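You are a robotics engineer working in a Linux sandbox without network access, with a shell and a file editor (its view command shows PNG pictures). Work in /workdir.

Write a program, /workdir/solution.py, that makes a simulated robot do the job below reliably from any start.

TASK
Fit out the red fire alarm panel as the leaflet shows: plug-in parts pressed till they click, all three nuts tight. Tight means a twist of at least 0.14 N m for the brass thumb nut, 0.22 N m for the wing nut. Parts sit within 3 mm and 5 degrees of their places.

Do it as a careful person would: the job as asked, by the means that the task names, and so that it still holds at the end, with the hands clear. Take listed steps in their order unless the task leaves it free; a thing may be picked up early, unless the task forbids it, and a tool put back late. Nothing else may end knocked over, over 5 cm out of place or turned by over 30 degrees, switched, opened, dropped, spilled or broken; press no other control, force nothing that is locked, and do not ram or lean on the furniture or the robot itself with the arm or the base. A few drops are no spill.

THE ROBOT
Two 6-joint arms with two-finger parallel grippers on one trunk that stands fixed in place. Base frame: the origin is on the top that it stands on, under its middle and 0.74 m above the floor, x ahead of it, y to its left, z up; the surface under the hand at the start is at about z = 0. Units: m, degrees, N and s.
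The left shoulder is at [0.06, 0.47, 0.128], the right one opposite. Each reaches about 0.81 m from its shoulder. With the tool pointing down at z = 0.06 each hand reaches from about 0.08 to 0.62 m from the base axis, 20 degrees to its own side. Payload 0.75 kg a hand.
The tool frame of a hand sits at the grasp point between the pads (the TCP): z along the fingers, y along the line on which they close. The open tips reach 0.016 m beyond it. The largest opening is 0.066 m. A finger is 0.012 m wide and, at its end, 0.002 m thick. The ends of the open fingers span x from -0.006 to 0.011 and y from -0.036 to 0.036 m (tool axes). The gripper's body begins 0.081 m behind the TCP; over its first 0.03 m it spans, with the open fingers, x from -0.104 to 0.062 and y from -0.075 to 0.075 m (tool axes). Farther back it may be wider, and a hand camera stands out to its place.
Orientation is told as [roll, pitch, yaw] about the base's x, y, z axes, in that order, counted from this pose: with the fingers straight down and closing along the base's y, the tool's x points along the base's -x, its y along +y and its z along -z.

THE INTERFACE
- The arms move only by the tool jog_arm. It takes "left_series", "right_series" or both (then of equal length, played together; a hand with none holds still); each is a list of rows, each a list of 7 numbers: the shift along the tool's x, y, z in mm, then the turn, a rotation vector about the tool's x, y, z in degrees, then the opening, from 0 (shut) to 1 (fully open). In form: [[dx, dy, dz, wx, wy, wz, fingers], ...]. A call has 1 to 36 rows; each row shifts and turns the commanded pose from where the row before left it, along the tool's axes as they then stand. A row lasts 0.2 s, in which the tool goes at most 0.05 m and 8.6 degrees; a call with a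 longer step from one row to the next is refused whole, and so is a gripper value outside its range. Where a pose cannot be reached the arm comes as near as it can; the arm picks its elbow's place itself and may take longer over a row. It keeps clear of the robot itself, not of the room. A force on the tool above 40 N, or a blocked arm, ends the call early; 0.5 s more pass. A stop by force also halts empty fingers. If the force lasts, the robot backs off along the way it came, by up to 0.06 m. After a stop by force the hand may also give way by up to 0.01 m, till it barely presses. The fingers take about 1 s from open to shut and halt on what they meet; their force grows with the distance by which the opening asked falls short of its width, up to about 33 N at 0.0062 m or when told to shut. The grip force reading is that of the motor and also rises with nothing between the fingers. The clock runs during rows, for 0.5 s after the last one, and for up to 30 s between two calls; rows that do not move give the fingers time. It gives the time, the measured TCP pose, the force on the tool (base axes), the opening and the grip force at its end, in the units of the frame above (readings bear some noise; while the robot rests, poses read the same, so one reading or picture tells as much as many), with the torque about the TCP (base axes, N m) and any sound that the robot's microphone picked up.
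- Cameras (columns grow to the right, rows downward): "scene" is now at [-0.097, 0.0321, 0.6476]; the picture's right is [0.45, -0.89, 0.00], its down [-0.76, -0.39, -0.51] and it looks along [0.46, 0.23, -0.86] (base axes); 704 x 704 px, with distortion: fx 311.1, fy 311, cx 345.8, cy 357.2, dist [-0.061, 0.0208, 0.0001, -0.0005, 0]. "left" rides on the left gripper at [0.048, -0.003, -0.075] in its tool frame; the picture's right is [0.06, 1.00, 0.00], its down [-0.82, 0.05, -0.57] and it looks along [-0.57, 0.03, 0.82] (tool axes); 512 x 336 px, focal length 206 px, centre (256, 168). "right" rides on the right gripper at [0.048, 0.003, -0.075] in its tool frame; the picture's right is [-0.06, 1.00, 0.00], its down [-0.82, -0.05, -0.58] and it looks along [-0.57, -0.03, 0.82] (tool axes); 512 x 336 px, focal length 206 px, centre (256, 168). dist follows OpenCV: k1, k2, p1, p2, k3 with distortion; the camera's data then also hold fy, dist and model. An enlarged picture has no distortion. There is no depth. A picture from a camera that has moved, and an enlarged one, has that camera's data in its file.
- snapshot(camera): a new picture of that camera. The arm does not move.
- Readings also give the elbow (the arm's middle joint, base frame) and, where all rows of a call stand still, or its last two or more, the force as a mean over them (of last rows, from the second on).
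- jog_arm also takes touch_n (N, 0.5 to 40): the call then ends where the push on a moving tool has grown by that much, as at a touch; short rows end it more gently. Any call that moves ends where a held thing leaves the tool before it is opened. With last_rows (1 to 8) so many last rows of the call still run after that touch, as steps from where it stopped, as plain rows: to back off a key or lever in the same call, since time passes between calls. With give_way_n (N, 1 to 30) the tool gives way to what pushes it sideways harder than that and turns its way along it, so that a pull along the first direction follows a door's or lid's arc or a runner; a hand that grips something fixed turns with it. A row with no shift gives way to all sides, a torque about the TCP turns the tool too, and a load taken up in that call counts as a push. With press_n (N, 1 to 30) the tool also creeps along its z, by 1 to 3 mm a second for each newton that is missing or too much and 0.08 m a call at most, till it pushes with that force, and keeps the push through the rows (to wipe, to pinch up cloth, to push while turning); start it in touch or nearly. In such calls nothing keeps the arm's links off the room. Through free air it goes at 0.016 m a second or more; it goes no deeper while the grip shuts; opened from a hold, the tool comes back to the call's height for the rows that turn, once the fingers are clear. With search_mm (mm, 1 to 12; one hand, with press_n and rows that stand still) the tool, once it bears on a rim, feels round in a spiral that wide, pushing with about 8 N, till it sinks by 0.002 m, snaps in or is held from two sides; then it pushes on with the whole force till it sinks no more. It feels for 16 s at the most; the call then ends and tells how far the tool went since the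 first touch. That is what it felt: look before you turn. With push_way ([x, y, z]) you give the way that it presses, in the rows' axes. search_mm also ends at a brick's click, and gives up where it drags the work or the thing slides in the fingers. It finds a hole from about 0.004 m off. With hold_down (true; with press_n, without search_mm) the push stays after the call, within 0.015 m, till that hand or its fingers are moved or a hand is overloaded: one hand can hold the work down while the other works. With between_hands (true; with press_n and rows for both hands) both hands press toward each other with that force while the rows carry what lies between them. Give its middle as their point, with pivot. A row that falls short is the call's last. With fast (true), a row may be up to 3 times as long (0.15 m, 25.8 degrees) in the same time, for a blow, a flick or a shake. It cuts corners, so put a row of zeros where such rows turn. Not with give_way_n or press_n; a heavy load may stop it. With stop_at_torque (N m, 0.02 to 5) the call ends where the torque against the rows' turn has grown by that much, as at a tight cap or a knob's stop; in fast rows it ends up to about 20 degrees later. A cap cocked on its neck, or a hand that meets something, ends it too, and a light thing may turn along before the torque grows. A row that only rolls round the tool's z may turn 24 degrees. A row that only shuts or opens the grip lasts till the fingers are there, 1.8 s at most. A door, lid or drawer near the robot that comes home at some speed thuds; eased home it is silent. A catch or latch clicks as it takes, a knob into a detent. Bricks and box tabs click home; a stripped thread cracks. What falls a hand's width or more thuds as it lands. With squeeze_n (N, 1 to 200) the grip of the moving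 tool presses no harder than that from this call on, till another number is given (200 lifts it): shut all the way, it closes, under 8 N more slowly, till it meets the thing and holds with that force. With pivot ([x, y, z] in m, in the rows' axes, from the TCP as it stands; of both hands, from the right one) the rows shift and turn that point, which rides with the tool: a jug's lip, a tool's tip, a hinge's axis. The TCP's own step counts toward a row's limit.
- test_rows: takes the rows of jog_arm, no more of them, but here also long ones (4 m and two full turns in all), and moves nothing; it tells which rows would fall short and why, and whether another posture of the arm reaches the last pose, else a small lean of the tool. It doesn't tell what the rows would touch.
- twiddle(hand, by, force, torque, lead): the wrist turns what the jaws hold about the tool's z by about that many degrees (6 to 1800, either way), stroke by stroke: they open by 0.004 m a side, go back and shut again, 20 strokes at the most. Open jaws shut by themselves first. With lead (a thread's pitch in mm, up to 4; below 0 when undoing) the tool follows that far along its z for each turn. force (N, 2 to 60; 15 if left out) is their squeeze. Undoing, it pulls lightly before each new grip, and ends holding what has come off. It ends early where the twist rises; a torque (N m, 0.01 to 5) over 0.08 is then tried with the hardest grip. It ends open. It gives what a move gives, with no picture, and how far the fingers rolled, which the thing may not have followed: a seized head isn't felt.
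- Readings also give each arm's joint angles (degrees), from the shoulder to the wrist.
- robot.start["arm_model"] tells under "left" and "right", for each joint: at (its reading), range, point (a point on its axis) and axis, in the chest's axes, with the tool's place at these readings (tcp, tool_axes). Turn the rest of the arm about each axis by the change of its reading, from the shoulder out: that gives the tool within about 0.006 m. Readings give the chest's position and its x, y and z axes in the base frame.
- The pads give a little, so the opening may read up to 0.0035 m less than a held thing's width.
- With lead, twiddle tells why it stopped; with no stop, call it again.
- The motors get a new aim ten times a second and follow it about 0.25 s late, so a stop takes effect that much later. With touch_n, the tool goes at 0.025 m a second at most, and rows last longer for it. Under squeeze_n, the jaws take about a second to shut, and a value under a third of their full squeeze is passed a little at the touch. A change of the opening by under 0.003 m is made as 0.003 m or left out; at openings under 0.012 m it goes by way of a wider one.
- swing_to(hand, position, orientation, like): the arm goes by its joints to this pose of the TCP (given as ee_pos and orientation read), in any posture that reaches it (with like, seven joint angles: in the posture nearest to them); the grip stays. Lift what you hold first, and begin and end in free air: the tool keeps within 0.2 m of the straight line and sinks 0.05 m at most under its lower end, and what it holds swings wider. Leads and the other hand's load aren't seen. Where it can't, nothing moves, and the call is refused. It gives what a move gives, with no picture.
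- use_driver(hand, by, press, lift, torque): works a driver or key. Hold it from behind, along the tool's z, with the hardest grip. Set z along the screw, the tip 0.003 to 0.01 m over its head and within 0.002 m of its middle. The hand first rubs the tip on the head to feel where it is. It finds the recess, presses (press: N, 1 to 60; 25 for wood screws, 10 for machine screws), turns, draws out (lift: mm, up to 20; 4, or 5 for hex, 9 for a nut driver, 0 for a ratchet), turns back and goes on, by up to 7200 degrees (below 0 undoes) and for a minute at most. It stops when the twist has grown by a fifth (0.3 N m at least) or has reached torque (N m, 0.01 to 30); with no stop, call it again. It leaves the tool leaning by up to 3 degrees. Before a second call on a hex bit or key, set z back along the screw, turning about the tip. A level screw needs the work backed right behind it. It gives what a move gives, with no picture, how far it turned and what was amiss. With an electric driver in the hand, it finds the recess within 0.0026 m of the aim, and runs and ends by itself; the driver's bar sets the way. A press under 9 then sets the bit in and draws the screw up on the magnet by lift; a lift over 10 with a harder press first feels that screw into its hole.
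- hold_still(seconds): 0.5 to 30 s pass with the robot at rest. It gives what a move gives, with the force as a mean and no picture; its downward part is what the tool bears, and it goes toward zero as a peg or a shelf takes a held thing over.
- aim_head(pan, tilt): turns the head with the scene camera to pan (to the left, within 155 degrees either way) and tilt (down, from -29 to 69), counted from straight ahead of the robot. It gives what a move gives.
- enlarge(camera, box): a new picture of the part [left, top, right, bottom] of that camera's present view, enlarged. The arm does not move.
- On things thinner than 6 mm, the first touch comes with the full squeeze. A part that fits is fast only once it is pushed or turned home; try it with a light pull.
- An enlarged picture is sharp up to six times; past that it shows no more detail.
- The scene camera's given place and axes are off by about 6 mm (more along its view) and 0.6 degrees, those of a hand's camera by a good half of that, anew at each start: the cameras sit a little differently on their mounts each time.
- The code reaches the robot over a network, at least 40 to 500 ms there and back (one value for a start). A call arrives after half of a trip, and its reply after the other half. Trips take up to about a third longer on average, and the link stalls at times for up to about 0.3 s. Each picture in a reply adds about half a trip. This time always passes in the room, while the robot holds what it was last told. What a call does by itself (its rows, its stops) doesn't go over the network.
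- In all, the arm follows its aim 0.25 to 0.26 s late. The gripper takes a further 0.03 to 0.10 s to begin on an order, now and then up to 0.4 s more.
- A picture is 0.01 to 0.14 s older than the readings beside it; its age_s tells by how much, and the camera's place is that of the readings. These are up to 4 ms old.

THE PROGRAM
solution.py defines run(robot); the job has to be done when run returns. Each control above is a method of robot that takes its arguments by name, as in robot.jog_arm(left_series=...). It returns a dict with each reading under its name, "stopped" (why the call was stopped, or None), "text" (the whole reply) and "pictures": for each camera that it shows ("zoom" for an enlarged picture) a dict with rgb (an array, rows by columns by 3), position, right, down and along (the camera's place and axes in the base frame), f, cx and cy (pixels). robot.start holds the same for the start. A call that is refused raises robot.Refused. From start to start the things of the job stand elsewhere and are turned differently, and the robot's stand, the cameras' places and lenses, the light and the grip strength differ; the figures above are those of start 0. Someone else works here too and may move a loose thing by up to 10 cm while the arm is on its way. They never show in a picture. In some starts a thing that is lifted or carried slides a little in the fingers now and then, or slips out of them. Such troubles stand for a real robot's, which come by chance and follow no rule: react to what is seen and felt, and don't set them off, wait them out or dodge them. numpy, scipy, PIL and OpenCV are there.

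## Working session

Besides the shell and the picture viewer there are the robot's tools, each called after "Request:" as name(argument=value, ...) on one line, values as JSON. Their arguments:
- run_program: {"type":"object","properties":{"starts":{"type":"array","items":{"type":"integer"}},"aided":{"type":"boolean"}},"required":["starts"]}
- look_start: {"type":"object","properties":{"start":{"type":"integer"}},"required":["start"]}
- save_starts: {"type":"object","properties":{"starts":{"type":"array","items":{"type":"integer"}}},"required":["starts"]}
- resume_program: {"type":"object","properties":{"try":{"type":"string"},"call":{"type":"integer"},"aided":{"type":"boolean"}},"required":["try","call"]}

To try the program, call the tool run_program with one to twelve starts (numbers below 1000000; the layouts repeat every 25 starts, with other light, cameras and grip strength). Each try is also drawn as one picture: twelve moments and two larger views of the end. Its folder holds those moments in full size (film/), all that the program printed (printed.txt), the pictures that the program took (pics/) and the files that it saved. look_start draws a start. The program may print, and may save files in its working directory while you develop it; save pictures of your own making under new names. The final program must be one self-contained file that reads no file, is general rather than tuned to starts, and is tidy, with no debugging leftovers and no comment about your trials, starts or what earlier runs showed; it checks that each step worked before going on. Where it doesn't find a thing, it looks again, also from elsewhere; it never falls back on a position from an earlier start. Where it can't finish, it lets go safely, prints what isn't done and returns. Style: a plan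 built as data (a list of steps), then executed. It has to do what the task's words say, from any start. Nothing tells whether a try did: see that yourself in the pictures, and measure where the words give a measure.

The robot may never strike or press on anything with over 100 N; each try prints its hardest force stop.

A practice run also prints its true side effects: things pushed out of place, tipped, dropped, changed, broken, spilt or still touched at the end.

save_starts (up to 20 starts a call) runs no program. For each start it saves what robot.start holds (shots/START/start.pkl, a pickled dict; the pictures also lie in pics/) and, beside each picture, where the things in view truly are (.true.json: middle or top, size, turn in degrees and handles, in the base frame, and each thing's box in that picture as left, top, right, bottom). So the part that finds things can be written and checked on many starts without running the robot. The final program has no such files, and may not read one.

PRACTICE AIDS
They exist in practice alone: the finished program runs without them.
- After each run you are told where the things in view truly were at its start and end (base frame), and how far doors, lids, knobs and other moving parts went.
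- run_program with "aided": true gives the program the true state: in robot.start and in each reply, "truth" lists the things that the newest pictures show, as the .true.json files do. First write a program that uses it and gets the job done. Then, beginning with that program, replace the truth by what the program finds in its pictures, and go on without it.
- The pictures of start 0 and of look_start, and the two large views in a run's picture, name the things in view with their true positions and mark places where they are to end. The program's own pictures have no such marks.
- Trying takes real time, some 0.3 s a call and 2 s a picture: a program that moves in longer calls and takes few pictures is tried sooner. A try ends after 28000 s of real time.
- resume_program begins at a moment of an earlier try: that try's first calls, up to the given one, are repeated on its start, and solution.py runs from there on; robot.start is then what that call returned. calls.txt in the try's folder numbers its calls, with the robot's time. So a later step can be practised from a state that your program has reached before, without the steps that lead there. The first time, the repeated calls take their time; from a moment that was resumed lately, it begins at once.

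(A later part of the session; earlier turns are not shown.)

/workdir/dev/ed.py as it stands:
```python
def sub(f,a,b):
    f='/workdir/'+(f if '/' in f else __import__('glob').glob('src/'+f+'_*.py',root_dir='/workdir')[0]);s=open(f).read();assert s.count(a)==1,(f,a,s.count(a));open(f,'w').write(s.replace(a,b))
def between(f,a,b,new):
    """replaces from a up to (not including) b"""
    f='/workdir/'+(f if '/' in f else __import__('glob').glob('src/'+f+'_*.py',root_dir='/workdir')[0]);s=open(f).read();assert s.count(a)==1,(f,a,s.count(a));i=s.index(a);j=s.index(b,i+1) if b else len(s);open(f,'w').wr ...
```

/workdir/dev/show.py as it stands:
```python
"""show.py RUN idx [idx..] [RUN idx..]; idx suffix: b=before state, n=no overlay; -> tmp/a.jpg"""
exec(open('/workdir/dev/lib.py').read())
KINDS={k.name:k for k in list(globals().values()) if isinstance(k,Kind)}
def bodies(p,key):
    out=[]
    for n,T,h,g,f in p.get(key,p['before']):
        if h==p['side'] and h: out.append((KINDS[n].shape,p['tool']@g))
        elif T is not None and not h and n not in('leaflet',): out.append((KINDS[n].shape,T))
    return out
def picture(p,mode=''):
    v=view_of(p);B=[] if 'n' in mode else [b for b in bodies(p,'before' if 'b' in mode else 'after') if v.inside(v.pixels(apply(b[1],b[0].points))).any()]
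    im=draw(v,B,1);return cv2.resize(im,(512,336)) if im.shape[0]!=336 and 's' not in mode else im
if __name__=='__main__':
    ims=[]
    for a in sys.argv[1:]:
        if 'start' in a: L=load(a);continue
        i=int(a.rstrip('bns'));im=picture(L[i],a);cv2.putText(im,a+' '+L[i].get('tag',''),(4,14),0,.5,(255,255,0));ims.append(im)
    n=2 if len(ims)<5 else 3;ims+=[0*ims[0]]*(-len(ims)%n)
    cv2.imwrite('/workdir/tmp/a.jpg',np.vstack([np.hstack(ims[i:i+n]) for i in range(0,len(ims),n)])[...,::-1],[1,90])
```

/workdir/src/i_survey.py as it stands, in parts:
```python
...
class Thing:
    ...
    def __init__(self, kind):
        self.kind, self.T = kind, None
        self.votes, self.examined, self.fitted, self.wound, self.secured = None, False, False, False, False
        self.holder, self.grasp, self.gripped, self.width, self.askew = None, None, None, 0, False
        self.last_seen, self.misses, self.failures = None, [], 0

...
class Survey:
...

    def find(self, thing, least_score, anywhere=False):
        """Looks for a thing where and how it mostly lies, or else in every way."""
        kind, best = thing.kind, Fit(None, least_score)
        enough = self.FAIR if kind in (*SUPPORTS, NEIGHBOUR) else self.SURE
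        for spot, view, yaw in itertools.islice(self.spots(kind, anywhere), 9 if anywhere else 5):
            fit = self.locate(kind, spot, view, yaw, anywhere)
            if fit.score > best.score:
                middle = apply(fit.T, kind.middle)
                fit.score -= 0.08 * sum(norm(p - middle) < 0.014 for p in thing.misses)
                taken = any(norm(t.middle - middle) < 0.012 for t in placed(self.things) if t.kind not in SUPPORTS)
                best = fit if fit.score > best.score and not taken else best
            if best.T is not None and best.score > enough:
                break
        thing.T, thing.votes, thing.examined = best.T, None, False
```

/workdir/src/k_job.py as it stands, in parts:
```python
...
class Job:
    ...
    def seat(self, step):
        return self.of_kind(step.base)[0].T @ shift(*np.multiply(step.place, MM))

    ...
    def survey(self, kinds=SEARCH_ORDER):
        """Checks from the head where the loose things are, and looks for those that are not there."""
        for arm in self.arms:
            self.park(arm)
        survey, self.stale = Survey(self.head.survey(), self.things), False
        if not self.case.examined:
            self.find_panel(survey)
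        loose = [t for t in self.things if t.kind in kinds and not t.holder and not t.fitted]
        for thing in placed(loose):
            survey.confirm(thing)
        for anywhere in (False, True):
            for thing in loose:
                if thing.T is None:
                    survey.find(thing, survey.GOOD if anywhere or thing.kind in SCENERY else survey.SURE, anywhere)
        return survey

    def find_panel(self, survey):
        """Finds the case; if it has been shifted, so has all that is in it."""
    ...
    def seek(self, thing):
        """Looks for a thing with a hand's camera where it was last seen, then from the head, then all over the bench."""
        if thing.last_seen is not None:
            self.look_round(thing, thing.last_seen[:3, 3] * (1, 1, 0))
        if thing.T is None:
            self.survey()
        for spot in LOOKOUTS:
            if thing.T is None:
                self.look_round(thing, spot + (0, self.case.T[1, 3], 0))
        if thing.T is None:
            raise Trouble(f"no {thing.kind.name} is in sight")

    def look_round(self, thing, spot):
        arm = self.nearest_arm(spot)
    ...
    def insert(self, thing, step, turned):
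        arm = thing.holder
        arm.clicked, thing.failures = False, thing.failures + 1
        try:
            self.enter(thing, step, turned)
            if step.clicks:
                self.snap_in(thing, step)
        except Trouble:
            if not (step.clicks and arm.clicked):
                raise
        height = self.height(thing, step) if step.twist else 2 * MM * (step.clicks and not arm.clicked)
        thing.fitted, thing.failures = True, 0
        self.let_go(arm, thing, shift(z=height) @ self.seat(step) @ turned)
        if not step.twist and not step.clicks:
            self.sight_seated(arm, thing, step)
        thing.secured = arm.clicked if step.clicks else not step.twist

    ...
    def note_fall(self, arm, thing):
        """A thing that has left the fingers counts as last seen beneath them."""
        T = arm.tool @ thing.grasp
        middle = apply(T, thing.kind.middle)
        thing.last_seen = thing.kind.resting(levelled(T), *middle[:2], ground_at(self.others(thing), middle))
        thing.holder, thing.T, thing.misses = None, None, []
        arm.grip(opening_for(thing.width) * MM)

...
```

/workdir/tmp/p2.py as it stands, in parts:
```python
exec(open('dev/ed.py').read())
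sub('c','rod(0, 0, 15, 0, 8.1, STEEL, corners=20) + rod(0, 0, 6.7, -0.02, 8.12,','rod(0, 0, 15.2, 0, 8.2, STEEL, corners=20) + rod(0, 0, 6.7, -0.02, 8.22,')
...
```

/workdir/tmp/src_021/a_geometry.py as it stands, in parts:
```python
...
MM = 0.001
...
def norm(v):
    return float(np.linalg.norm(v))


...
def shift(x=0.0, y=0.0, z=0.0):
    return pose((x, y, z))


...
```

```bash
cd /workdir && python3 - <<'E'
exec(open('dev/ed.py').read())
sub('i','''    def find(self, thing, least_score, anywhere=False):
        """Looks for a thing where and how it mostly lies, or else in every way."""''','''    def find(self, thing, least_score, anywhere=False, tries=None):
        """Looks for a thing where and how it mostly lies, or else in every way."""''')
sub('i','''9 if anywhere else 5):''','''tries or (9 if anywhere else 5)):''')
sub('i','''        self.last_seen, self.misses, self.failures = None, [], 0''','''        self.last_seen, self.bound_for, self.misses, self.failures = None, None, [], 0''')
sub('k','''        if thing.T is None:
            self.survey()
        for spot''','''        if thing.T is None:
            survey = self.survey()
            if thing.T is None:
                survey.find(thing, survey.FAIR, True, tries=32)
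        for spot''')
sub('k','''        self.survey()
        return True

    def calibrate''','''        self.survey()
        for thing in self.things:
            if thing.T is None and thing.kind.grips:
                with contextlib.suppress(Trouble):
                    self.seek(thing)
        return True

    def calibrate''')
sub('k','''        arm.clicked, thing.failures = False, thing.failures + 1
        try:''','''        arm.clicked, thing.failures = False, thing.failures + 1
        thing.bound_for = shift(z=step.entered / 2 * MM) @ self.seat(step) @ turned
        try:''')
sub('k','''        """A thing that has left the fingers counts as last seen beneath them."""''','''        """A thing that has left the fingers counts as last seen beneath them, or as in its seat till that is looked at."""''')
sub('k','''        thing.holder, thing.T, thing.misses = None, None, []
''','''        thing.fitted = thing.bound_for is not None and norm((T - thing.bound_for)[:2, 3]) < 0.015
        thing.holder, thing.T, thing.misses = None, thing.bound_for if thing.fitted else None, []
''')
E
cat src/f_arm.py
```

```text
# ---------------------------------------------------------------------------
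# The arms: soft joints with friction, whose readings are corrected by a calibration.
# ---------------------------------------------------------------------------

FULL_OPENING = 0.066
FRICTION = np.array([0.13, 0.49, 0.36, 0.14, 0.2, 0.15]) * DEG    # a moving joint trails its aim by this,
FRICTION_BY_SAG = np.array([0, 0.455, 0, 0, 0, 0])                # by this share of its sag
GIVE = np.array([0.4, 0.42, 0.27, 0.7, 0.8, 3.5]) * DEG           # and by this for each N m of load
LEAST_TURN = np.array([0.02, 0.04, 0.03, 0.05, 0.05, 0.12]) * DEG
COST_OF_TURNING_BACK = np.array([0.3, 8, 1.5, 0.5, 0.5, 0.1])
ROW_LIMITS = np.array([0.0495, 8.5 * DEG])
MOST_ROWS = 36
HARDEST_PUSH = 37.0


class Trouble(Exception):
    """A step that did not work out."""


def zoom_box(pixel, half_height, width, height):
    """The part of a picture round a pixel, of the picture's own shape."""
    half = np.array([width / height, 1]) * np.clip(half_height, height / 12, height / 2)
    middle = np.clip(pixel, half, np.array([width, height]) - half)
    return [float(v) for v in (*(middle - half), *(middle + half))]


class Arm:
    ERRORS = np.r_[[5 * MM] * 3, [0.4 * DEG] * 2, [1 * DEG] * 3, [3 * DEG] * 3, [3.5 * MM] * 3, [0.35 * DEG] * 3]

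    def __init__(self, robot, side):
        start = robot.start
        self.robot, self.side = robot, side
        self.given_shoulder = pose(np.add(start["chest position"], start["arm_model"][side]["point"][1]))
        self.lens = start["pictures"][side]
        self.bias, self.strain, self.pressure, self.clicked, self.shunned = np.zeros(6), 0.0, 0.0, False, []
        self.take(start)
        self.given_mount = inverse(self.read) @ camera_pose(self.lens)
        self.set_errors(np.zeros(len(self.ERRORS)))
        self.aim, self.aim_known, self.jaws = self.read, False, self.opening

    def set_errors(self, errors):
        """Shift and lean of the shoulder, zeros of the joints, shift and turn of the camera's mount."""
        self.errors = errors
        self.shoulder = nudged(self.given_shoulder, np.r_[errors[:5], 0])
        self.zeros = errors[5:11]
        self.mount = nudged(self.given_mount, errors[11:])

    def camera(self, reading):
        return tool_pose(self.shoulder, reading + self.zeros) @ self.mount

    def error_rates(self, reading, point):
        """The step that each error gives to a thing at this point which is fixed to the camera."""
        q = reading + self.zeros
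        tool = tool_pose(self.shoulder, q)
        joints = joint_rates(self.shoulder, q)
        joints[:3] += np.cross(joints[3:].T, point - tool[:3, 3]).T
        mount = lever(point - (tool @ self.mount)[:3, 3]) @ np.kron(np.eye(2), tool[:3, :3])
        return np.c_[lever(point - self.shoulder[:3, 3])[:, :5], joints, mount]

    @property
    def joints(self):
        return self.reading + self.zeros

    @property
    def twist(self):
        """The torque with which the wrist turns the tool about its own z."""
        return -float(self.torque @ self.read[:3, 2])

    @property
    def tool(self):
        return tool_pose(self.shoulder, self.joints)

    def take(self, reply):
        axes = Rotation.from_euler("xyz", reply[self.side + "_orientation"], degrees=True).as_matrix() @ TOOL_DOWN
        self.set_read(pose(reply[self.side + "_ee_pos"], axes))
        self.opening = reply[self.side + "_opening"]
        self.force = np.array(reply.get(self.side + "_mean force", reply[self.side + "_force"]))
        self.torque = np.array(reply[self.side + "_ft_torque"])
        self.reply, self.lens_to_read = self.listen(reply), None

    def listen(self, reply):
        """Notes a part's snapping home, and its popping out again."""
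        for sound in re.findall("snap|click|pop", " ".join(str(value) for key, value in reply.items() if "hear" in key)):
            self.clicked = sound != "pop"
        return reply

    def set_read(self, T):
        self.read, self.reading = T, joint_angles(self.given_shoulder, T)

    @staticmethod
    def sag(q):
        """How far above a joint its aim lies when friction plays no part."""
        upper_arm, forearm, hand = np.sin([q[1] + 0.2, q[1] + q[2], q[1] + q[2] + q[4]])
        return np.array([0, -0.51 - 1.08 * upper_arm - 0.19 * forearm - 0.14 * hand, -0.41 * forearm, 0, 0, 0]) * DEG

    def friction(self, q):
        return FRICTION + FRICTION_BY_SAG * np.abs(self.sag(q))

    def slack(self):
        return joint_angles(self.given_shoulder, self.aim) - self.reading - self.sag(self.reading) - self.bias - self.strain

    def lose_aim(self):
        """After a call that has moved the commanded pose by itself."""
        self.aim, self.aim_known, self.strain, self.pressure = self.read, False, 0.0, 0.0

    def swing(self, q):
        """Goes to joints that are near by, after which the commanded pose is known exactly."""
        aim = tool_pose(self.given_shoulder, q - self.zeros + self.sag(q))
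        angles = Rotation.from_matrix(aim[:3, :3] @ TOOL_DOWN).as_euler("xyz", degrees=True)
        like = np.insert(q * ((-1, 1, 1, -1, 1, -1) if self.side == "left" else 1) / DEG, 2, 0)
        try:
            self.take(self.robot.swing_to(hand=self.side, position=aim[:3, 3].tolist(), orientation=angles.tolist(),
                                          like=like.tolist()))
        except self.robot.Refused:
            return
        self.aim, self.aim_known, self.bias, self.strain, self.pressure = aim, True, np.zeros(6), 0.0, 0.0
        if self.reply["stopped"]:
            self.lose_aim()

    def send(self, rows, **options):
        self.take(self.robot.jog_arm(**{self.side + "_series": rows}, **options))
        if self.reply["stopped"] or any("out of reach" in key for key in self.reply):
            self.lose_aim()
            return False
        return True

    def row(self, step=(0,) * 6):
        return [*map(float, step), float(np.clip(self.jaws / FULL_OPENING, 0, 1))]

    def holds(self, width, leeway=5):
        return max(width - leeway, 1.5) < self.opening / MM < width + 3

    def grip(self, jaws, **options):
        self.jaws = jaws
        self.send([self.row()] * 2, **options)

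    def follow(self, path, push=None, learn=True, rest=1, loose=False, **options):
        """Takes the joints through a list of angles, one to a row, making up for friction and sag.

        push lists a force for each row which the tool is to exert there; loose leaves no pull on the joints.
        Tells whether all rows ran."""
        if not self.aim_known:
            self.swing(self.joints)
        start, slack = self.reading, self.slack()
        here, aim, rows, travel = start, self.aim, [], np.zeros(6)
        for i, q in enumerate(path):
            step = q - self.zeros - here
            step = step * (np.abs(step) > LEAST_TURN)
            here, travel = here + step, np.where(step * travel < 0, 0, travel) + step
            slack = np.where(step != 0, np.sign(step) * self.friction(here), slack) * (not loose)
            strain = 0 if push is None else GIVE * (joint_rates(self.shoulder, q)[:3].T @ push[i])
            change = difference(tool_pose(self.given_shoulder, here + self.sag(here) + self.bias + slack + strain), aim)
            count = max(1, math.ceil(max(np.linalg.norm(change.reshape(2, 3), axis=1) / ROW_LIMITS)))
            for _ in range(count):
                local = (change.reshape(2, 3) @ aim[:3, :3]) / count
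                rows.append(self.row([*local[0] / MM, *local[1] / DEG]))
                aim = aim @ pose(local[0], rotation(local[1]))
        rows += [self.row()] * rest
        if not all(self.send(rows[i:i + MOST_ROWS], **options) for i in range(0, len(rows), MOST_ROWS)):
            return False
        self.aim, self.strain, self.pressure = aim, strain, 0.0 if push is None else -push[-1][2]
        if learn and push is None:
            slid = (np.abs(travel) > 0.7 * DEG) | ((self.reading - start) * np.sign(travel) > 0.1 * DEG)
            found, friction = self.slack(), self.friction(here)
            excess = np.where(slid, found - slack, found - np.clip(found, -friction, friction))
            self.bias = np.clip(self.bias + (0.6 if norm(change[:3]) < 6 * MM else 0.3) * excess, -DEG, DEG)
        return True

    def relax(self):
        """Takes the strain off the joints, so that the tool stays where it is when it lets go."""
        self.follow([self.joints], learn=False, loose=True)

    def roll(self, angle, stride=23 * DEG, **options):
        """Turns the last joint alone; tells whether it went all the way."""
        count = min(math.ceil(abs(angle) / stride), MOST_ROWS)
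        done = self.send([self.row((0, 0, 0, 0, 0, angle / count / DEG))] * count, **options)
        self.aim = self.aim @ turn(z=angle * done)
        return done

    def steer(self, goal, point=None):
        """The joints for a small move; those with much friction turn back only where the others can't do it."""
        tool, slack = self.tool, self.slack()
        frame = lever(np.zeros(3) if point is None else point - tool[:3, 3])
        frame = frame / np.array([0.2 * MM, 0.2 * MM, 0.7 * MM, 0.35 * DEG, 0.35 * DEG, 0.25 * DEG])[:, None]
        rates, miss = frame @ joint_rates(self.shoulder, self.joints), frame @ difference(goal, tool)
        choices = []
        for free in itertools.product((1,), (0, 1), (0, 1), (0, 1), (0, 1), (1,)):
            step = np.linalg.lstsq(rates * free, miss, rcond=1e-6)[0] * free
            choices.append((norm(rates @ step - miss) ** 2 + COST_OF_TURNING_BACK @ (step * slack < 0), step))
        return self.joints + min(choices, key=lambda c: c[0])[1]

    def is_at(self, goal, within, point=None):
        """Whether the tool, or a point that rides with it, is so near sideways; in height and turn it may be farther."""
        miss = lever(np.zeros(3) if point is None else point - self.tool[:3, 3]) @ difference(goal, self.tool)
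        return norm(miss[:2]) < within and abs(miss[2]) < 2 * within and norm(miss[3:]) < within * 1.6 * DEG / MM

    def go(self, path, **options):
        if not self.follow(path, **options):
            raise Trouble(f"the {self.side} arm was stopped: {self.reply['stopped']}")

    def settle(self, goal, within, point=None, tries=5, learn=True):
        for _ in range(tries):
            if self.is_at(goal, within, point):
                return True
            self.go([self.steer(goal, point)], rest=0, learn=learn)
        return self.is_at(goal, within, point)

    def lower(self, goal, hold, within, point=lambda: None, stride=2.5 * MM):
        """Sinks to a pose by steps that correct the miss sideways; waits at the height hold till that is small."""
        waits = stalls = 0
        while (left := self.tool[2, 3] - goal[2, 3]) > 0.7 * MM and stalls < 3:
            lined_up = waits > 5 or left < hold - 1.5 * MM or self.is_at(raised(goal, left), within, point())
            height = max(left - stride, 0 if lined_up else min(hold, left))
            self.go([self.steer(raised(goal, height), point())], rest=0, learn=height > hold - 0.5 * MM)
            waits += height > left - 0.7 * MM
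            stalls += height <= left - 0.7 * MM < self.tool[2, 3] - goal[2, 3] - 0.4 * MM

    def line(self, goal, start=None, stride=0.025):
        """The joints along a straight move of the tool that slows at its end."""
        start = self.tool if start is None else start
        step = difference(goal, start)
        length, left = max(norm(step[:3]), norm(step[3:]) * 0.2, 1e-6), [0.0]
        while left[-1] + min(stride, 2.5 * MM + 1.5 * left[-1]) < length:
            left.append(left[-1] + min(stride, 2.5 * MM + 1.5 * left[-1]))
        path = joint_angles(self.shoulder, np.array([nudged(start, step * (1 - d / length)) for d in left[::-1]]))
        if np.isnan(path).any():
            raise Trouble(f"out of the {self.side} arm's reach")
        return list(path)

    def slide(self, goal, stride=0.025, learn=True):
        self.go(self.line(goal, stride=stride), learn=learn)

    def press(self, force, depth=0.0):
        """Bears down with a force, and with that of an aim so much lower; gives how far the tool sank."""
        start = self.tool
        forces = np.linspace(self.pressure, force, 2 + int(abs(force - self.pressure) / 6))[1:]
        self.go([joint_angles(self.shoulder, shift(z=-depth) @ start)] * len(forces), push=-np.outer(forces, UP), rest=2)
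        return start[2, 3] - self.tool[2, 3]

    def touch_down(self, most):
        """Sinks till the tool meets something, by so much at the most."""
        while most > 0 and not self.clicked:
            sunk = self.press(2, 2.5 * MM)
            most = most - sunk if sunk > 0.6 * MM else 0

    def press_home(self):
        """Bears down ever harder till there is a click, the arm is near its limit or the tool slips on."""
        floor = self.tool[2, 3] - 5 * MM
        while not self.clicked and max(norm(self.force) + 1, self.pressure) < HARDEST_PUSH and self.tool[2, 3] > floor:
            self.press(self.pressure + np.clip(0.7 * (HARDEST_PUSH - norm(self.force)), 1, 5), MM)

    def feel_round(self):
        """Feels in a spiral for the hole that the held thing has missed."""
        self.send([self.row()] * 2, press_n=8, search_mm=3, push_way=(-self.read[2, :3]).tolist())
        self.swing(self.joints)

    def sweep(self, goal, start=None):
        """The joints along a move in which they all turn evenly."""
        start = self.joints if start is None else start
        probes = [tool_pose(self.shoulder, start + t * (goal - start)) for t in np.linspace(0, 1, 7)]
        steps = np.array([difference(a, b) for a, b in zip(probes[1:], probes)]).reshape(-1, 2, 3)
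        count = max(1, math.ceil(6 * (np.linalg.norm(steps, axis=2) / ROW_LIMITS).max() / 0.93))
        return [start + (goal - start) * (i + 1) / count for i in range(count)]

    def look(self, point=None, radius=None, screens=()):
        """A picture from the hand's camera: the whole view, or so far round a point."""
        if point is None:
            picture = self.listen(self.robot.snapshot(camera=self.side))["pictures"][self.side]
        else:
            wide = View(self.lens, self.camera(self.reading))
            box = zoom_box(wide.pixels(point), wide.f * radius / wide.depth(point), wide.width, wide.height)
            picture = self.listen(self.robot.enlarge(camera=self.side, box=box))["pictures"]["zoom"]
        lens = camera_pose(picture)
        if self.lens_to_read is None:
            self.lens_to_read = inverse(lens) @ self.read
        self.set_read(lens @ self.lens_to_read)
        fingers = finger_screen(round(self.opening / MM))
        view = View(picture, self.camera(self.reading), [(fingers, self.tool), *screens])
        view.reading = self.reading
        return view
```

```bash
cd /workdir && for k in 13 16 17 20; do echo "== $k"; awk '/^STEP/{s=$2} /^TROUBLE|^FAILED/{print s, $0}' runs/021_start$k/trace.txt | cut -c1-110 | awk '{k=$0; sub(/ #.*/,"",k); if(k!=p) print; p=k}' | head -14; done
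```

```text
== 13
6 TROUBLE the white plug is not in its seat #143 [0.27, 0.28, 0.25, 0.28]
14 TROUBLE the display did not enter its seat #245 [0.77]
== 16
4 TROUBLE the blue plug is not where it was #100 [0.04, 0.05, 0.05, 0.05]
5 TROUBLE the left arm was stopped: stopped in row 3 (left hand): the force on the tool passed its limit at 40
10 TROUBLE the relay is not where it was #200 [0.3, 0.3, 0.22, 0.26]
10 TROUBLE the left arm was stopped: stopped in row 4 (left hand): the arm was blocked (arm near the robot's b
10 TROUBLE the left arm was stopped: None #244 [0.39, 0.34, 0.33, 0.24]
10 FAILED 10
13 TROUBLE the fuse did not enter its seat #275 [0.74]
== 17
0 TROUBLE the circuit board is not where it was #41 [0.19, 0.28, 0.25]
2 TROUBLE the thumb nut is not where it was #80 [0.17, 0.15, 0.15, 0.2]
14 TROUBLE the right arm was stopped: None #255 [0.88, 0.88, 0.88, 0.86]
14 FAILED 14
18 TROUBLE the strap did not enter its seat #294 [0.86]
== 20
9 TROUBLE the relay is not where it was #159 [0.18, 0.25, 0.27, 0.19]
14 TROUBLE the display went awry in its socket #249 [0.68]
16 TROUBLE the left arm was stopped: stopped in row 7 (left hand): the held thing left the tool; the commanded
17 TROUBLE the battery is not in its seat #282 [0.59]
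19 TROUBLE the fingers missed the wing nut #298 [0.54, 0.54, 0.54]
19 TROUBLE the wing nut is not where it was #304 [0.2, 0.18, 0.18, 0.17]
19 TROUBLE the fingers missed the wing nut #318 [0.51, 0.51, 0.51]
19 TROUBLE the right arm was stopped: stopped in row 13 (right hand): the held thing left the tool; the comman
19 TROUBLE the left arm was stopped: stopped in row 3 (left hand): the held thing left the tool; the commanded
19 TROUBLE no way to handle the wing nut #362 [0.65, 0.65, 0.65]
19 FAILED 19
```

```bash
cd /workdir && n=$(grep -n "^TROUBLE the left arm was stopped" runs/021_start16/trace.txt | head -1 | cut -d: -f1); sed -n "$((n-16)),$((n+8))p" runs/021_start16/trace.txt | cut -c1-210; echo; n=$(grep -n "^TROUBLE the display went" runs/021_start20/trace.txt | head -1 | cut -d: -f1); sed -n "$((n-26)),$((n+3))p" runs/021_start20/trace.txt | cut -c1-190; cat dev/show.py | tail -12
```

```text
  held #137 [0.61] [ 0.4 -0.5 -1.   1.1 -0.7 -0.1] o=11.9
  panel #137 [(0.67, 838)] [ 0.1  0.   0.2  0.2 -0.  -0. ]
   953s l n=1 d=[-1.3  1.2 -2.8] err=[-0.6  0.  -0.3  0.   0.1 -0.2] F=[-3.1  4.   1.6]   
   954s l n=1 d=[-0.5  1.1 -4.4] err=[-1.1  1.1 -1.8  0.4  0.4  0.1] F=[-15.5  14.8   0.1]   
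   955s l n=1 d=[ 0.5 -0.2 -0.2] err=[-0.6  1.  -0.2  0.2  0.3  0.2] F=[-14.3  13.9   0.9]   
   956s l n=1 d=[ 2.1 -2.1 -0.3] err=[ 1.4 -1.1 -0.3 -0.4 -0.3 -0. ] F=[ 4.3 -3.5  4.8]   
   956s l n=1 d=[-1.8  1.3 -0.1] err=[-0.3  0.2 -0.1  0.2  0.  -0. ] F=[-7.1  9.   0.8]   
   957s l n=1 d=[ 1.2 -0.5 -0.4] err=[ 1.  -0.3  2.1 -0.1 -0.2 -0.1] F=[ 5.2 -4.7  4.5]   
   958s l n=1 d=[-2.8  0.1 -2.5] err=[-1.9 -0.2 -2.5 -0.1  0.3  0.1] F=[ 8.6 -9.5  4.2]   
   959s l n=1 d=[ 0.1  0.1 -0.1] err=[ 0.1  0.1  2.4 -0.1 -0.1  0.1] F=[ 6.9 -7.7 14.4] push=2  
  held #138 [0.71] [-0.1  0.6  0.3 -1.5  0.3 -0.1] o=11.9
  entered h 5.7 tilt 2
   961s l n=1 d=[ 0.1 -0.1 -0.3] err=[ 0.1 -0.1  0.7 -0.2 -0.3 -0. ] F=[ 10.6 -11.1  22.1] push=7  
   962s l n=1 d=[-0.1 -0.1 -0.2] err=[-0.1 -0.1  0.8 -0.2 -0.2 -0. ] F=[ 7.7 -8.6 29.1] push=12  
   !! stopped in row 3 (left hand): the force on the tool passed its limit at 40 N (the readings are from after the stop); the commanded pose is now the measured one [] [423.1  86.2  50.3] [ -45.7   39.2   64.4
   963s l n=1 d=[ 0.2 -0.2 -0.2] err=[ 0.2 -0.2  0.8 -0.1  0.   0.1] F=[ 8.3 -9.  34.7] push=16 stopped in row 3 (left hand): the force on the tool passed its limit at 40 N (the readings are from after the stop
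TROUBLE the left arm was stopped: stopped in row 3 (left hand): the force on the tool passed its limit at 40 N (the readings are from after the stop); the commanded pose is now the measured one #138 [0.71]
 * recover
   grip 0 -> 12.1 33.4 moved [0. 0. 0. 0. 0. 0.] 
   965s swing moved [ 0.2 -0.2  0. ] bias was [-0.  -0.1  0.1  0.  -0.1 -0.1] 
   966s l n=1 d=[ 0.2 -0.2  0. ] err=[ 0.2 -0.2  0.  -0.1 -0.1 -0. ] F=[ 5.9 -5.   0.3]   
   968s l n=5 d=[-1.1  0.7 28. ] err=[-1.1  0.7 -2.   0.1  0.4 -0.2] F=[-1.4  0.4 -7. ]   
 route yellow plug l seat  cost 0.9 w=13 cpu 76
 * insert
   969s l n=2 d=[ 2.1 -0.3 -3.3] err=[-0.2 -0.1 -0.3 -0.1 -0.2  0.1] F=[ 5.  -4.3  5. ]   

 * insert
   2310s r n=13 d=[-303.8  185.3   27.4] err=[ 0.   4.4  4.5  0.4  0.1 -0. ] F=[ 2.5 13.7 -0.6]   
   2311s swing moved [-0.9 -3.2 -5.5] bias was [ 0.  -0.2  0.8 -0.3 -0.3  0.3] 
  held #246 [0.69] [ 1.7 -0.2  0.7  0.2  3.4  0.7] o=46.9
  panel #246 [(0.57, 417), (0.55, 272)] [ 0.1 -0.4  0.5  0.  -0.2  0.1]
   2314s r n=3 d=[  0.8  -2.3 -12.5] err=[ 0.6 -0.6  0.9 -0.   0.2 -0.2] F=[-0.6  1.9  5.1]   
  held #247 [0.69] [ 0.1 -0.  -0.1 -0.   0.1  0. ] o=46.9
  panel #247 [(0.52, 767), (0.51, 497)] [-0.1 -0.1 -0.6  0.2 -0.3 -0. ]
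   2317s r n=1 d=[-1.3  0.1 -2.6] err=[-0.5 -0.5 -0.1 -0.   0.1 -0. ] F=[0.4 2.1 5.3]   
   2318s r n=1 d=[-0.2 -0.3 -3.1] err=[-0.7 -0.7 -0.6 -0.   0.1  0.1] F=[-0.7  2.3  4.8]   
   2319s r n=1 d=[ 0.7  0.8 -1.6] err=[-0.1  0.1 -0.1  0.1  0.  -0. ] F=[-1.5  0.7  5.1]   
   2320s r n=1 d=[ 0.1  0.2 -1.8] err=[ 0.1  0.3  0.7  0.3 -0.1 -0. ] F=[-1.6  1.3  6.3]   
   2322s r n=1 d=[-0.1 -0.  -0.2] err=[-0.   0.3  1.3  0.2 -0.2 -0.1] F=[-1.3  4.7  6.3]   
   2323s r n=1 d=[-0.1 -0.  -0.1] err=[-0.1  0.3  1.2  0.2 -0.3 -0.1] F=[-2.5 -5.1  6.2]   
   2324s r n=1 d=[-0.1  0.3  0. ] err=[-0.2  0.6  1.2  0.1 -0.2 -0.1] F=[ -3.3 -16.4   4.4]   
   2326s r n=1 d=[ 0.  -0.  -0.1] err=[ 0.  -0.   2.4 -0.  -0.2 -0. ] F=[-4.9 -0.4 15.5] push=2  
   !! stopped in row 2 (right hand): it sank and bears again, or is held from two sides; the commanded pose is now the measured one [] [251.  -23.2  63. ] [ 80.5  26.4  92.1 -40.1  60.5  98.
   2333s swing moved [-0.   0.   0.3] bias was [ 0.   0.2 -0.2 -0.2  0.   0. ] 
   felt [-1.8 -0.8 -6.   0.3 -0.   0.6] ('stopped in row 2 (right hand): it sank and bears again, or is held from two sides; the commanded pose is now the measured one', array([-4.5, -3.7, 1
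  held #248 [0.7] [-2.3 -0.1 -0.8  0.2 -5.3  0.1] o=46.9
  entered h 1.3 tilt 35
   2335s r n=1 d=[-0.1 -0.1 -0.3] err=[-0.1 -0.1  0.7 -0.  -0.2 -0.1] F=[-1.6  1.8 15.4] push=5  
   2337s r n=1 d=[-0.2  0.1 -0. ] err=[-0.2  0.1  1.   0.1 -0.4 -0.1] F=[-1.9  0.4 22.9] push=10  
   2339s r n=1 d=[ 0.  -0.  -0.1] err=[ 0.  -0.   0.9  0.  -0.1  0.1] F=[-3.  -5.5 28.7] push=15  
   2340s r n=1 d=[-0.1 -0.  -0.2] err=[-0.1 -0.   0.8 -0.2 -0.3  0.2] F=[-4.4 -5.9 36.5] push=20  
  held #249 [0.68] [-0.  -0.  -0.4 -0.2  0.5  0.4] o=46.9
TROUBLE the display went awry in its socket #249 [0.68]
 * recover
   grip 0 -> 46.9 33.0 moved [ 0.1  0.2 -0.4 -0.2 -0.   0.2] 
   2344s r n=1 d=[ 0.   0.1 -0.2] err=[ 0.   0.1 -0.2  0.1 -0.2  0.2] F=[-0.9  3.   1.4]   
        elif T is not None and not h and n not in('leaflet',): out.append((KINDS[n].shape,T))
    return out
def picture(p,mode=''):
    v=view_of(p);B=[] if 'n' in mode else [b for b in bodies(p,'before' if 'b' in mode else 'after') if v.inside(v.pixels(apply(b[1],b[0].points))).any()]
    im=draw(v,B,1);return cv2.resize(im,(512,336)) if im.shape[0]!=336 and 's' not in mode else im
if __name__=='__main__':
    ims=[]
    for a in sys.argv[1:]:
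        if 'start' in a: L=load(a);continue
        i=int(a.rstrip('bns'));im=picture(L[i],a);cv2.putText(im,a+' '+L[i].get('tag',''),(4,14),0,.5,(255,255,0));ims.append(im)
    n=2 if len(ims)<5 else 3;ims+=[0*ims[0]]*(-len(ims)%n)
    cv2.imwrite('/workdir/tmp/a.jpg',np.vstack([np.hstack(ims[i:i+n]) for i in range(0,len(ims),n)])[...,::-1],[1,90])
```

```bash
cd /workdir && n=$(grep -n "^TROUBLE the display went" runs/021_start20/trace.txt | head -1 | cut -d: -f1); sed -n "$((n+4)),$((n+40))p" runs/021_start20/trace.txt | grep -v swing | cut -c1-150; python3 dev/show.py 021_start20 247 249 282 021_start13 143 245 021_start17 294
```

```text
   2346s r n=5 d=[-0.  -0.5 28. ] err=[-0.  -0.5 -2.   0.   0.3 -0.2] F=[-0.1  0.3 -8.7]   
 route display r seat  cost 2.5 w=48 cpu 209
 * insert
   2348s r n=2 d=[ 3.9  0.7 -1.3] err=[ 0.8  0.  -2.9  0.2  0.3 -0.2] F=[ -2.2 -12.6  -1.7]   
  held #250 [0.68] [-0.2 -0.1 -0.6  0.   0.3  0.1] o=46.9
  panel #250 [(0.55, 351), (0.53, 283)] [ 0.3  0.2 -0.5  0.1  0.2  0.1]
   2352s r n=3 d=[ -1.2   1.7 -14.6] err=[-1.5  0.7 -0.8 -0.   0.3 -0.2] F=[-0.9  1.2  5.1]   
  held #251 [0.68] [-0.1  0.   0.  -0.  -0.2  0. ] o=46.9
  panel #251 [(0.56, 714), (0.51, 493)] [-0.1  0.1  0.1  0.1  0.2  0. ]
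   2355s r n=1 d=[ 2.1 -1.  -2.1] err=[ 0.7 -0.4  0.4 -0.1 -0.  -0.3] F=[-0.7  2.   5.1]   
   2356s r n=1 d=[-0.8 -0.1 -3.3] err=[-0.2 -0.5 -0.8 -0.1  0.   0. ] F=[0.6 2.2 5.9]   
   2358s r n=1 d=[-0.4  0.5 -2.1] err=[-0.6  0.  -2.1 -0.   0.1  0.3] F=[0.9 4.3 3.3]   
   2359s r n=1 d=[-0.3 -0.7 -3.2] err=[-0.3 -0.7 -0.7  0.1 -0.   0.4] F=[-0.7  2.   7.4] push=2  
   2361s r n=1 d=[ 0.2  0.1 -0.3] err=[ 0.2  0.1  2.2  0.1 -0.4  0. ] F=[-1.8  3.  13.2] push=2  
  held #252 [0.68] [-0.  -0.   0.   0.  -0.1  0. ] o=46.9
  entered h 1.3 tilt 30
   HEARD [('heard', 'snap')] 2363.3
   2363s r n=1 d=[-0.4 -0.1 -1.4] err=[-0.4 -0.1 -0.4  0.  -0.1  0.1] F=[-2.   3.  18.6] push=7  ['snap']
  let go [-0.9 -0.3 -0.1  0.2 -0.6  0.9]
   2365s r n=1 d=[0.3 0.  0.3] err=[ 0.3  0.   0.3 -0.   0.3 -0.1] F=[ -2.6 -11.6  -3.8]   
   grip 55 -> 54.9 0.1 moved [ 1.3  0.5  1.1 -0.1 -0.4  0.2] 
   2369s r n=5 d=[-0.6  1.6 40.1] err=[-0.6  1.2  0.1  0.4  0.2  0.2] F=[ 0.7  1.3 -7.6]   
STEP 15 power supply 0.02369s
 route power supply l seat  cost 3.4 w=38 cpu 210
   2374s r n=19 d=[ -14.2 -479.4  197.8] err=[-0.2 -0.7  1.6 -0.2 -0.2 -0.2] F=[ 8.7 -0.1  5.8]   
 * examine
   2378s l n=9 d=[ 160.8  -72.1 -207.1] err=[ 3.5 -0.2  1.5  0.1 -0.1  0. ] F=[1.1 0.3 4.5]   
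  sight #254 [0.7, 0.7, 0.6, 0.69] [ 3.8 -2.6 -0.7 -0.3  0.6 -0. ] at [426.1 369.9  23.4] low 0.0
 route power supply l seat  cost 3.3 w=38 cpu 210
 * pick
   2384s l n=6 d=[ 34.2 -85.1  -8.2] err=[ 1.5 -0.4 -0.3 -0.1 -0.2  0. ] F=[-10.    5.   -0.9]   
  sight #255 [0.81, 0.81, 0.81, 0.8] [-0.3  0.5 -0.1  0.3  0.   0.1] at [425.8 370.4  23.3] low 0.2
   2388s l n=3 d=[ -0.2   0.2 -13.2] err=[ 1.1 -0.7 -0.4 -0.1 -0.   0.2] F=[3.  0.2 4.7]   
```

View /workdir/tmp/a.jpg

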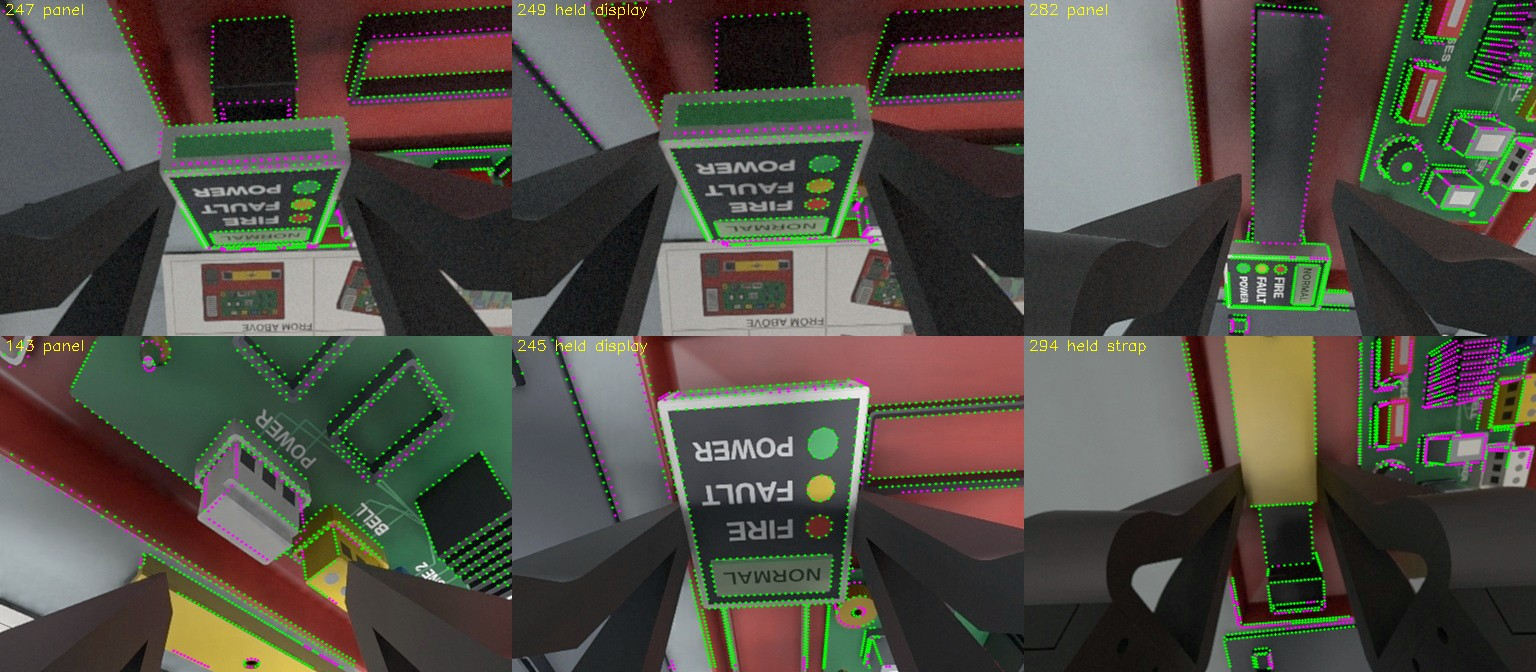

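```bash
cd /workdir && n=$(grep -n "^TROUBLE the strap did" runs/021_start17/trace.txt | head -1 | cut -d: -f1); sed -n "$((n-22)),$((n+62))p" runs/021_start17/trace.txt | grep -v "swing" | cut -c1-130 | awk 'NR<26 || !/ n=/'; echo; awk '/^STEP 6/,/^STEP 7/' runs/021_start13/trace.txt | grep -v "swing\| n=\|grip\|panel" | cut -c1-140 | head -50
```

```text
   1934s r n=1 d=[ 0.2  1.  -0.5] err=[ 0.3  0.5  0.8 -0.1 -0.   0. ] F=[2.4 2.  4.4]   
   1935s r n=1 d=[-0.5  0.1 -1.1] err=[-0.3  0.6 -0.3  0.1 -0.2 -0. ] F=[2.3 3.8 5.3]   
   1936s r n=1 d=[-0.4 -0.  -0.3] err=[-0.7  0.6  0.1  0.2  0.3 -0.1] F=[1.3 6.4 4.8]   
   1937s r n=1 d=[-0.   0.  -0.2] err=[-0.7  0.6  0.   0.2  0.2 -0. ] F=[2.2 3.6 3.2]   
   1937s r n=1 d=[0. 0. 0.] err=[-0.7  0.6  0.2  0.2  0.2 -0. ] F=[2.1 3.8 3.1]   
   1938s r n=1 d=[ 0.1  0.  -0.1] err=[-0.6  0.6  0.2  0.1  0.   0. ] F=[2.6 3.6 3.1]   
   1939s r n=1 d=[ 0.2 -0.  -0.1] err=[-0.4  0.6 -0.   0.2 -0.   0.2] F=[4.4 9.7 4. ]   
   1940s r n=1 d=[-0.2 -0.  -0.1] err=[-0.6  0.6  0.1  0.2  0.1  0.1] F=[-1.   3.1  0.4]   
   1941s r n=1 d=[-0.1 -0.1 -0.6] err=[-0.7  0.5  1.5  0.4  0.1 -0. ] F=[0.9 6.  5.6]   
   1941s r n=1 d=[-0.   0.  -0.4] err=[-0.6  0.6  1.2  0.3  0.1 -0.1] F=[2.7 5.9 5.6]   
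   1942s r n=1 d=[-0.1  0.2  0. ] err=[-0.7  0.8  1.3  0.2  0.1 -0.1] F=[0.7 5.6 4. ]   
   1943s r n=1 d=[-0.1  0.  -0.1] err=[-0.9  0.7  1.2  0.3  0.2 -0.1] F=[1.4 4.6 4.7]   
   1944s r n=1 d=[-0.   0.  -0.2] err=[-0.9  0.7  1.1  0.3  0.2 -0.2] F=[0.7 5.  4.7]   
   1945s r n=1 d=[ 0.2  0.  -4.3] err=[ 0.2  0.  -1.8  0.1 -0.   0. ] F=[2.1 5.5 6.1] push=2  
   1946s r n=1 d=[-0.  -0.3 -4.2] err=[-0.  -0.3 -1.7  0.   0.  -0.3] F=[2.4 5.2 6. ] push=2  
   1947s r n=1 d=[-0.2  0.1 -3.6] err=[-0.2  0.1 -1.1  0.3 -0.1 -0.2] F=[3.  6.5 6.3] push=2  
   1949s r n=1 d=[ 0.2  0.1 -0.7] err=[ 0.2  0.1  1.8  0.1 -0.1  0.1] F=[ 3.5  5.5 11.7] push=2  
   1950s r n=1 d=[ 0.2  0.1 -0.2] err=[ 0.2  0.1  2.3  0.4 -0.2 -0. ] F=[ 3.9  7.  14.9] push=2  
   felt [-0.9  1.9 -1.   1.7 -0.5 -1.7] (None, array([-0.7, -1.6, 11.9]), [('clock', 1966.6), ('the right tool went since the firs
   1969s r n=1 d=[ 0.4  0.1 -0.1] err=[ 0.4  0.1  2.4  0.3 -0.1  0.1] F=[ 0.5 -0.  12.8] push=2  
  held #294 [0.86] [-1.2 -0.6  0.9 -0.6 -1.2 -0.8] o=32.6
TROUBLE the strap did not enter its seat #294 [0.86]
 * recover
   grip 0 -> 32.6 33.1 moved [-0.1 -0.  -0.1  0.   0.1 -0.1] 
   1971s r n=1 d=[ 0.  -0.   0.1] err=[ 0.  -0.   0.1 -0.  -0.   0.1] F=[ 0.   0.6 -3. ]   
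 route strap r seat  cost 0.8 w=33 cpu 250
 * insert
  held #295 [0.82] [ 0.3 -0.1 -0.1 -0.  -1.2 -0. ] o=32.6
  panel #295 [(0.56, 345), (0.73, 98)] [-0.1  0.  -0.2  0.  -0.   0.1]
  held #296 [0.84] [-0.4  0.1  0.5  0.1  0.1  0. ] o=32.6
  panel #296 [(0.57, 626), (0.72, 193)] [-0.1 -0.2 -0.  -0.  -0.1  0. ]
   !! stopped in row 2 (right hand): it sank and bears again, or is held from two sides; the commanded pose is now the measured on
   felt [ 0.9  2.3 -0.7  1.   0.3  0.3] ('stopped in row 2 (right hand): it sank and bears again, or is held from two sides; the c
  held #297 [0.85] [-0.4  0.5  0.2  0.2 -0.6  0.7] o=32.6
TROUBLE the strap did not enter its seat #297 [0.85]
 * recover
   grip 0 -> 32.6 33.2 moved [ 0. -0.  0.  0. -0.  0.] 
 route strap r seat  cost 0.8 w=33 cpu 251
 * insert
  held #298 [0.85] [ 0.  -0.   0.1 -0.  -0.5 -0. ] o=32.6
  panel #298 [(0.57, 336), (0.76, 98)] [ 0.1  0.1  0.1  0.  -0.  -0.1]
  held #299 [0.86] [-0.1  0.   0.1 -0.  -0.1 -0. ] o=32.6
  panel #299 [(0.58, 634), (0.73, 193)] [-0.1 -0.   0.1 -0.  -0.   0. ]
  held #300 [0.87] [ 0.  0. -0.  0.  0.  0.] o=32.6
  entered h 2.5 tilt 20
  let go [ 0.4  0.9  2.5  0.2  0.3 -0.3]

STEP 6 white plug 0.0940s
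 route white plug r station  cost 12.9 w=21 cpu 90
 * examine
  sight #127 [0.68, 0.68, 0.68, 0.6] [ 0.   0.8  0.   0.6 -0.3  0.1] at [208.2 -84.    7.2] low 0.2
   marks None [  0.  -5.  -6. -15.] FLIP
 route white plug r station  cost 12.9 w=21 cpu 94
 * pick
  sight #128 [0.8, 0.8, 0.8, 0.74] [-0.2  1.4 -0.1  1.1  0.3  0.7] at [207.9 -82.6   7.1] low 0.4
  sight #129 [0.7, 0.67] [ 0.1 -0.1 -0.5  0.6  0.2  0.1] at [208.  -82.6   6.6] low 0.1
  held #130 [0.69] [ 0.2 -0.2 -0.   0.7 -2.6  0.1] o=19.8
 route white plug r station  cost 12.1 w=21 cpu 97
 * set_down
  held #131 [0.58] [-0.2 -0.   0.2  0.1  2.  -0.1] o=19.8
  let go [ 0.   0.  -0.4  0.3  0.  -0.2]
 route white plug r station  cost 9.1 w=24 cpu 99
 * pick
  sight #132 [0.47, 0.49, 0.49, 0.29] [-1.1  0.9 -1.4  0.1  1.5  0.1] at [ 139.  -158.1    5.1] low -1.7
  sight #133 [0.41, 0.41, 0.4, 0.34] [-0.1 -0.  -0.1 -0.6 -3.9  0.1] at [ 138.9 -158.1    5. ] low -2.0
  held #134 [0.39, 0.17, 0.18, 0.29, 0.28, 0.18] [ 1.3  0.3 -2.4  0.3  0.3  0.2] o=23.1
 route white plug r station  cost 6.8 w=24 cpu 101
 * set_down
  held #135 [0.29, 0.35, 0.34, 0.34, 0.25, 0.19] [-4.7  0.   1.3  0.1 -6.5  0.1] o=23.1
  let go [ 0.   0.  -0.4 -0.2 -0.   0.1]
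 route white plug r seat  cost 2.5 w=13 cpu 102
 * pick
  sight #136 [0.28, 0.45, 0.45, 0.44] [ 5.3 -0.1  0.   0.   0.  -0.5] at [ 144.9 -159.    10.5] low 0.0
  sight #137 [0.46, 0.46, 0.46, 0.44] [ 0.  -0.1  0.   0.   0.  -0. ] at [ 144.9 -159.1   10.5] low 0.0
  held #138 [0.25, 0.22, 0.19, 0.11, 0.21, 0.11] [0. 0. 0. 0. 0. 0.] o=12.0
 route white plug r seat  cost 1.5 w=13 cpu 103
 * insert
  held #139 [0.35, 0.29, 0.22, 0.25, 0.29, 0.26] [ 0.2 -0.  -1.  -0.5 -0.5  0.5] o=12.0
   marks [  0.  -5.  -6. -15.] [  7.   2.  -6. -15.] 
  held #140 [0.34, 0.25, 0.3, 0.25, 0.21, 0.16] [ 0.1 -0.2 -0.2 -0.3 -0.  -0.5] o=12.0
  held #141 [0.33, 0.23, 0.24, 0.14, 0.3, 0.24] [ 0.1 -0.2 -0.2 -1.4 -0.1  0.2] o=12.0
  entered h 5.1 tilt 16
  held #142 [0.36, 0.28, 0.23, 0.2, 0.17, 0.11] [ 0.9  0.6 -4.4  2.8 -1.1 -0.7] o=12.0
  let go [0.6 0.3 2.6 0.3 0.4 0.1]
 * push_home
TROUBLE the white plug is not in its seat #143 [0.27, 0.28, 0.25, 0.28]
 * recover
 route white plug r seat  cost 3.0 w=13 cpu 105
 * examine
  sight #145 [0.31, 0.32, 0.31, 0.71, 0.72, 0.3, 0.47, 0.37, 0.23] [   0.1    1.4   -0.3  -13.3    0.1 -179. ] at [429.   -6.5  32. ] low 20
   marks None [ 10.   0. -19. -10.] FLIP
 route white plug r station  cost 15.7 w=13 cpu 109
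 * pick
  sight #146 [0.74, 0.74, 0.46, 0.38] [ 2.1 -2.8  0.5  1.1 -4.6  0.7] at [431.2  -9.3  32.5] low 21.2
  sight #147 [0.68, 0.34] [ 0.   0.3 -0.4 -0.4 -0.4 -0.3] at [431.2  -9.   32.1] low 21.0
  held #148 [0.78] [-0.2 -0.   0.6 -0.1  1.1  0.3] o=12.0
 route white plug r station  cost 12.4 w=13 cpu 112
```

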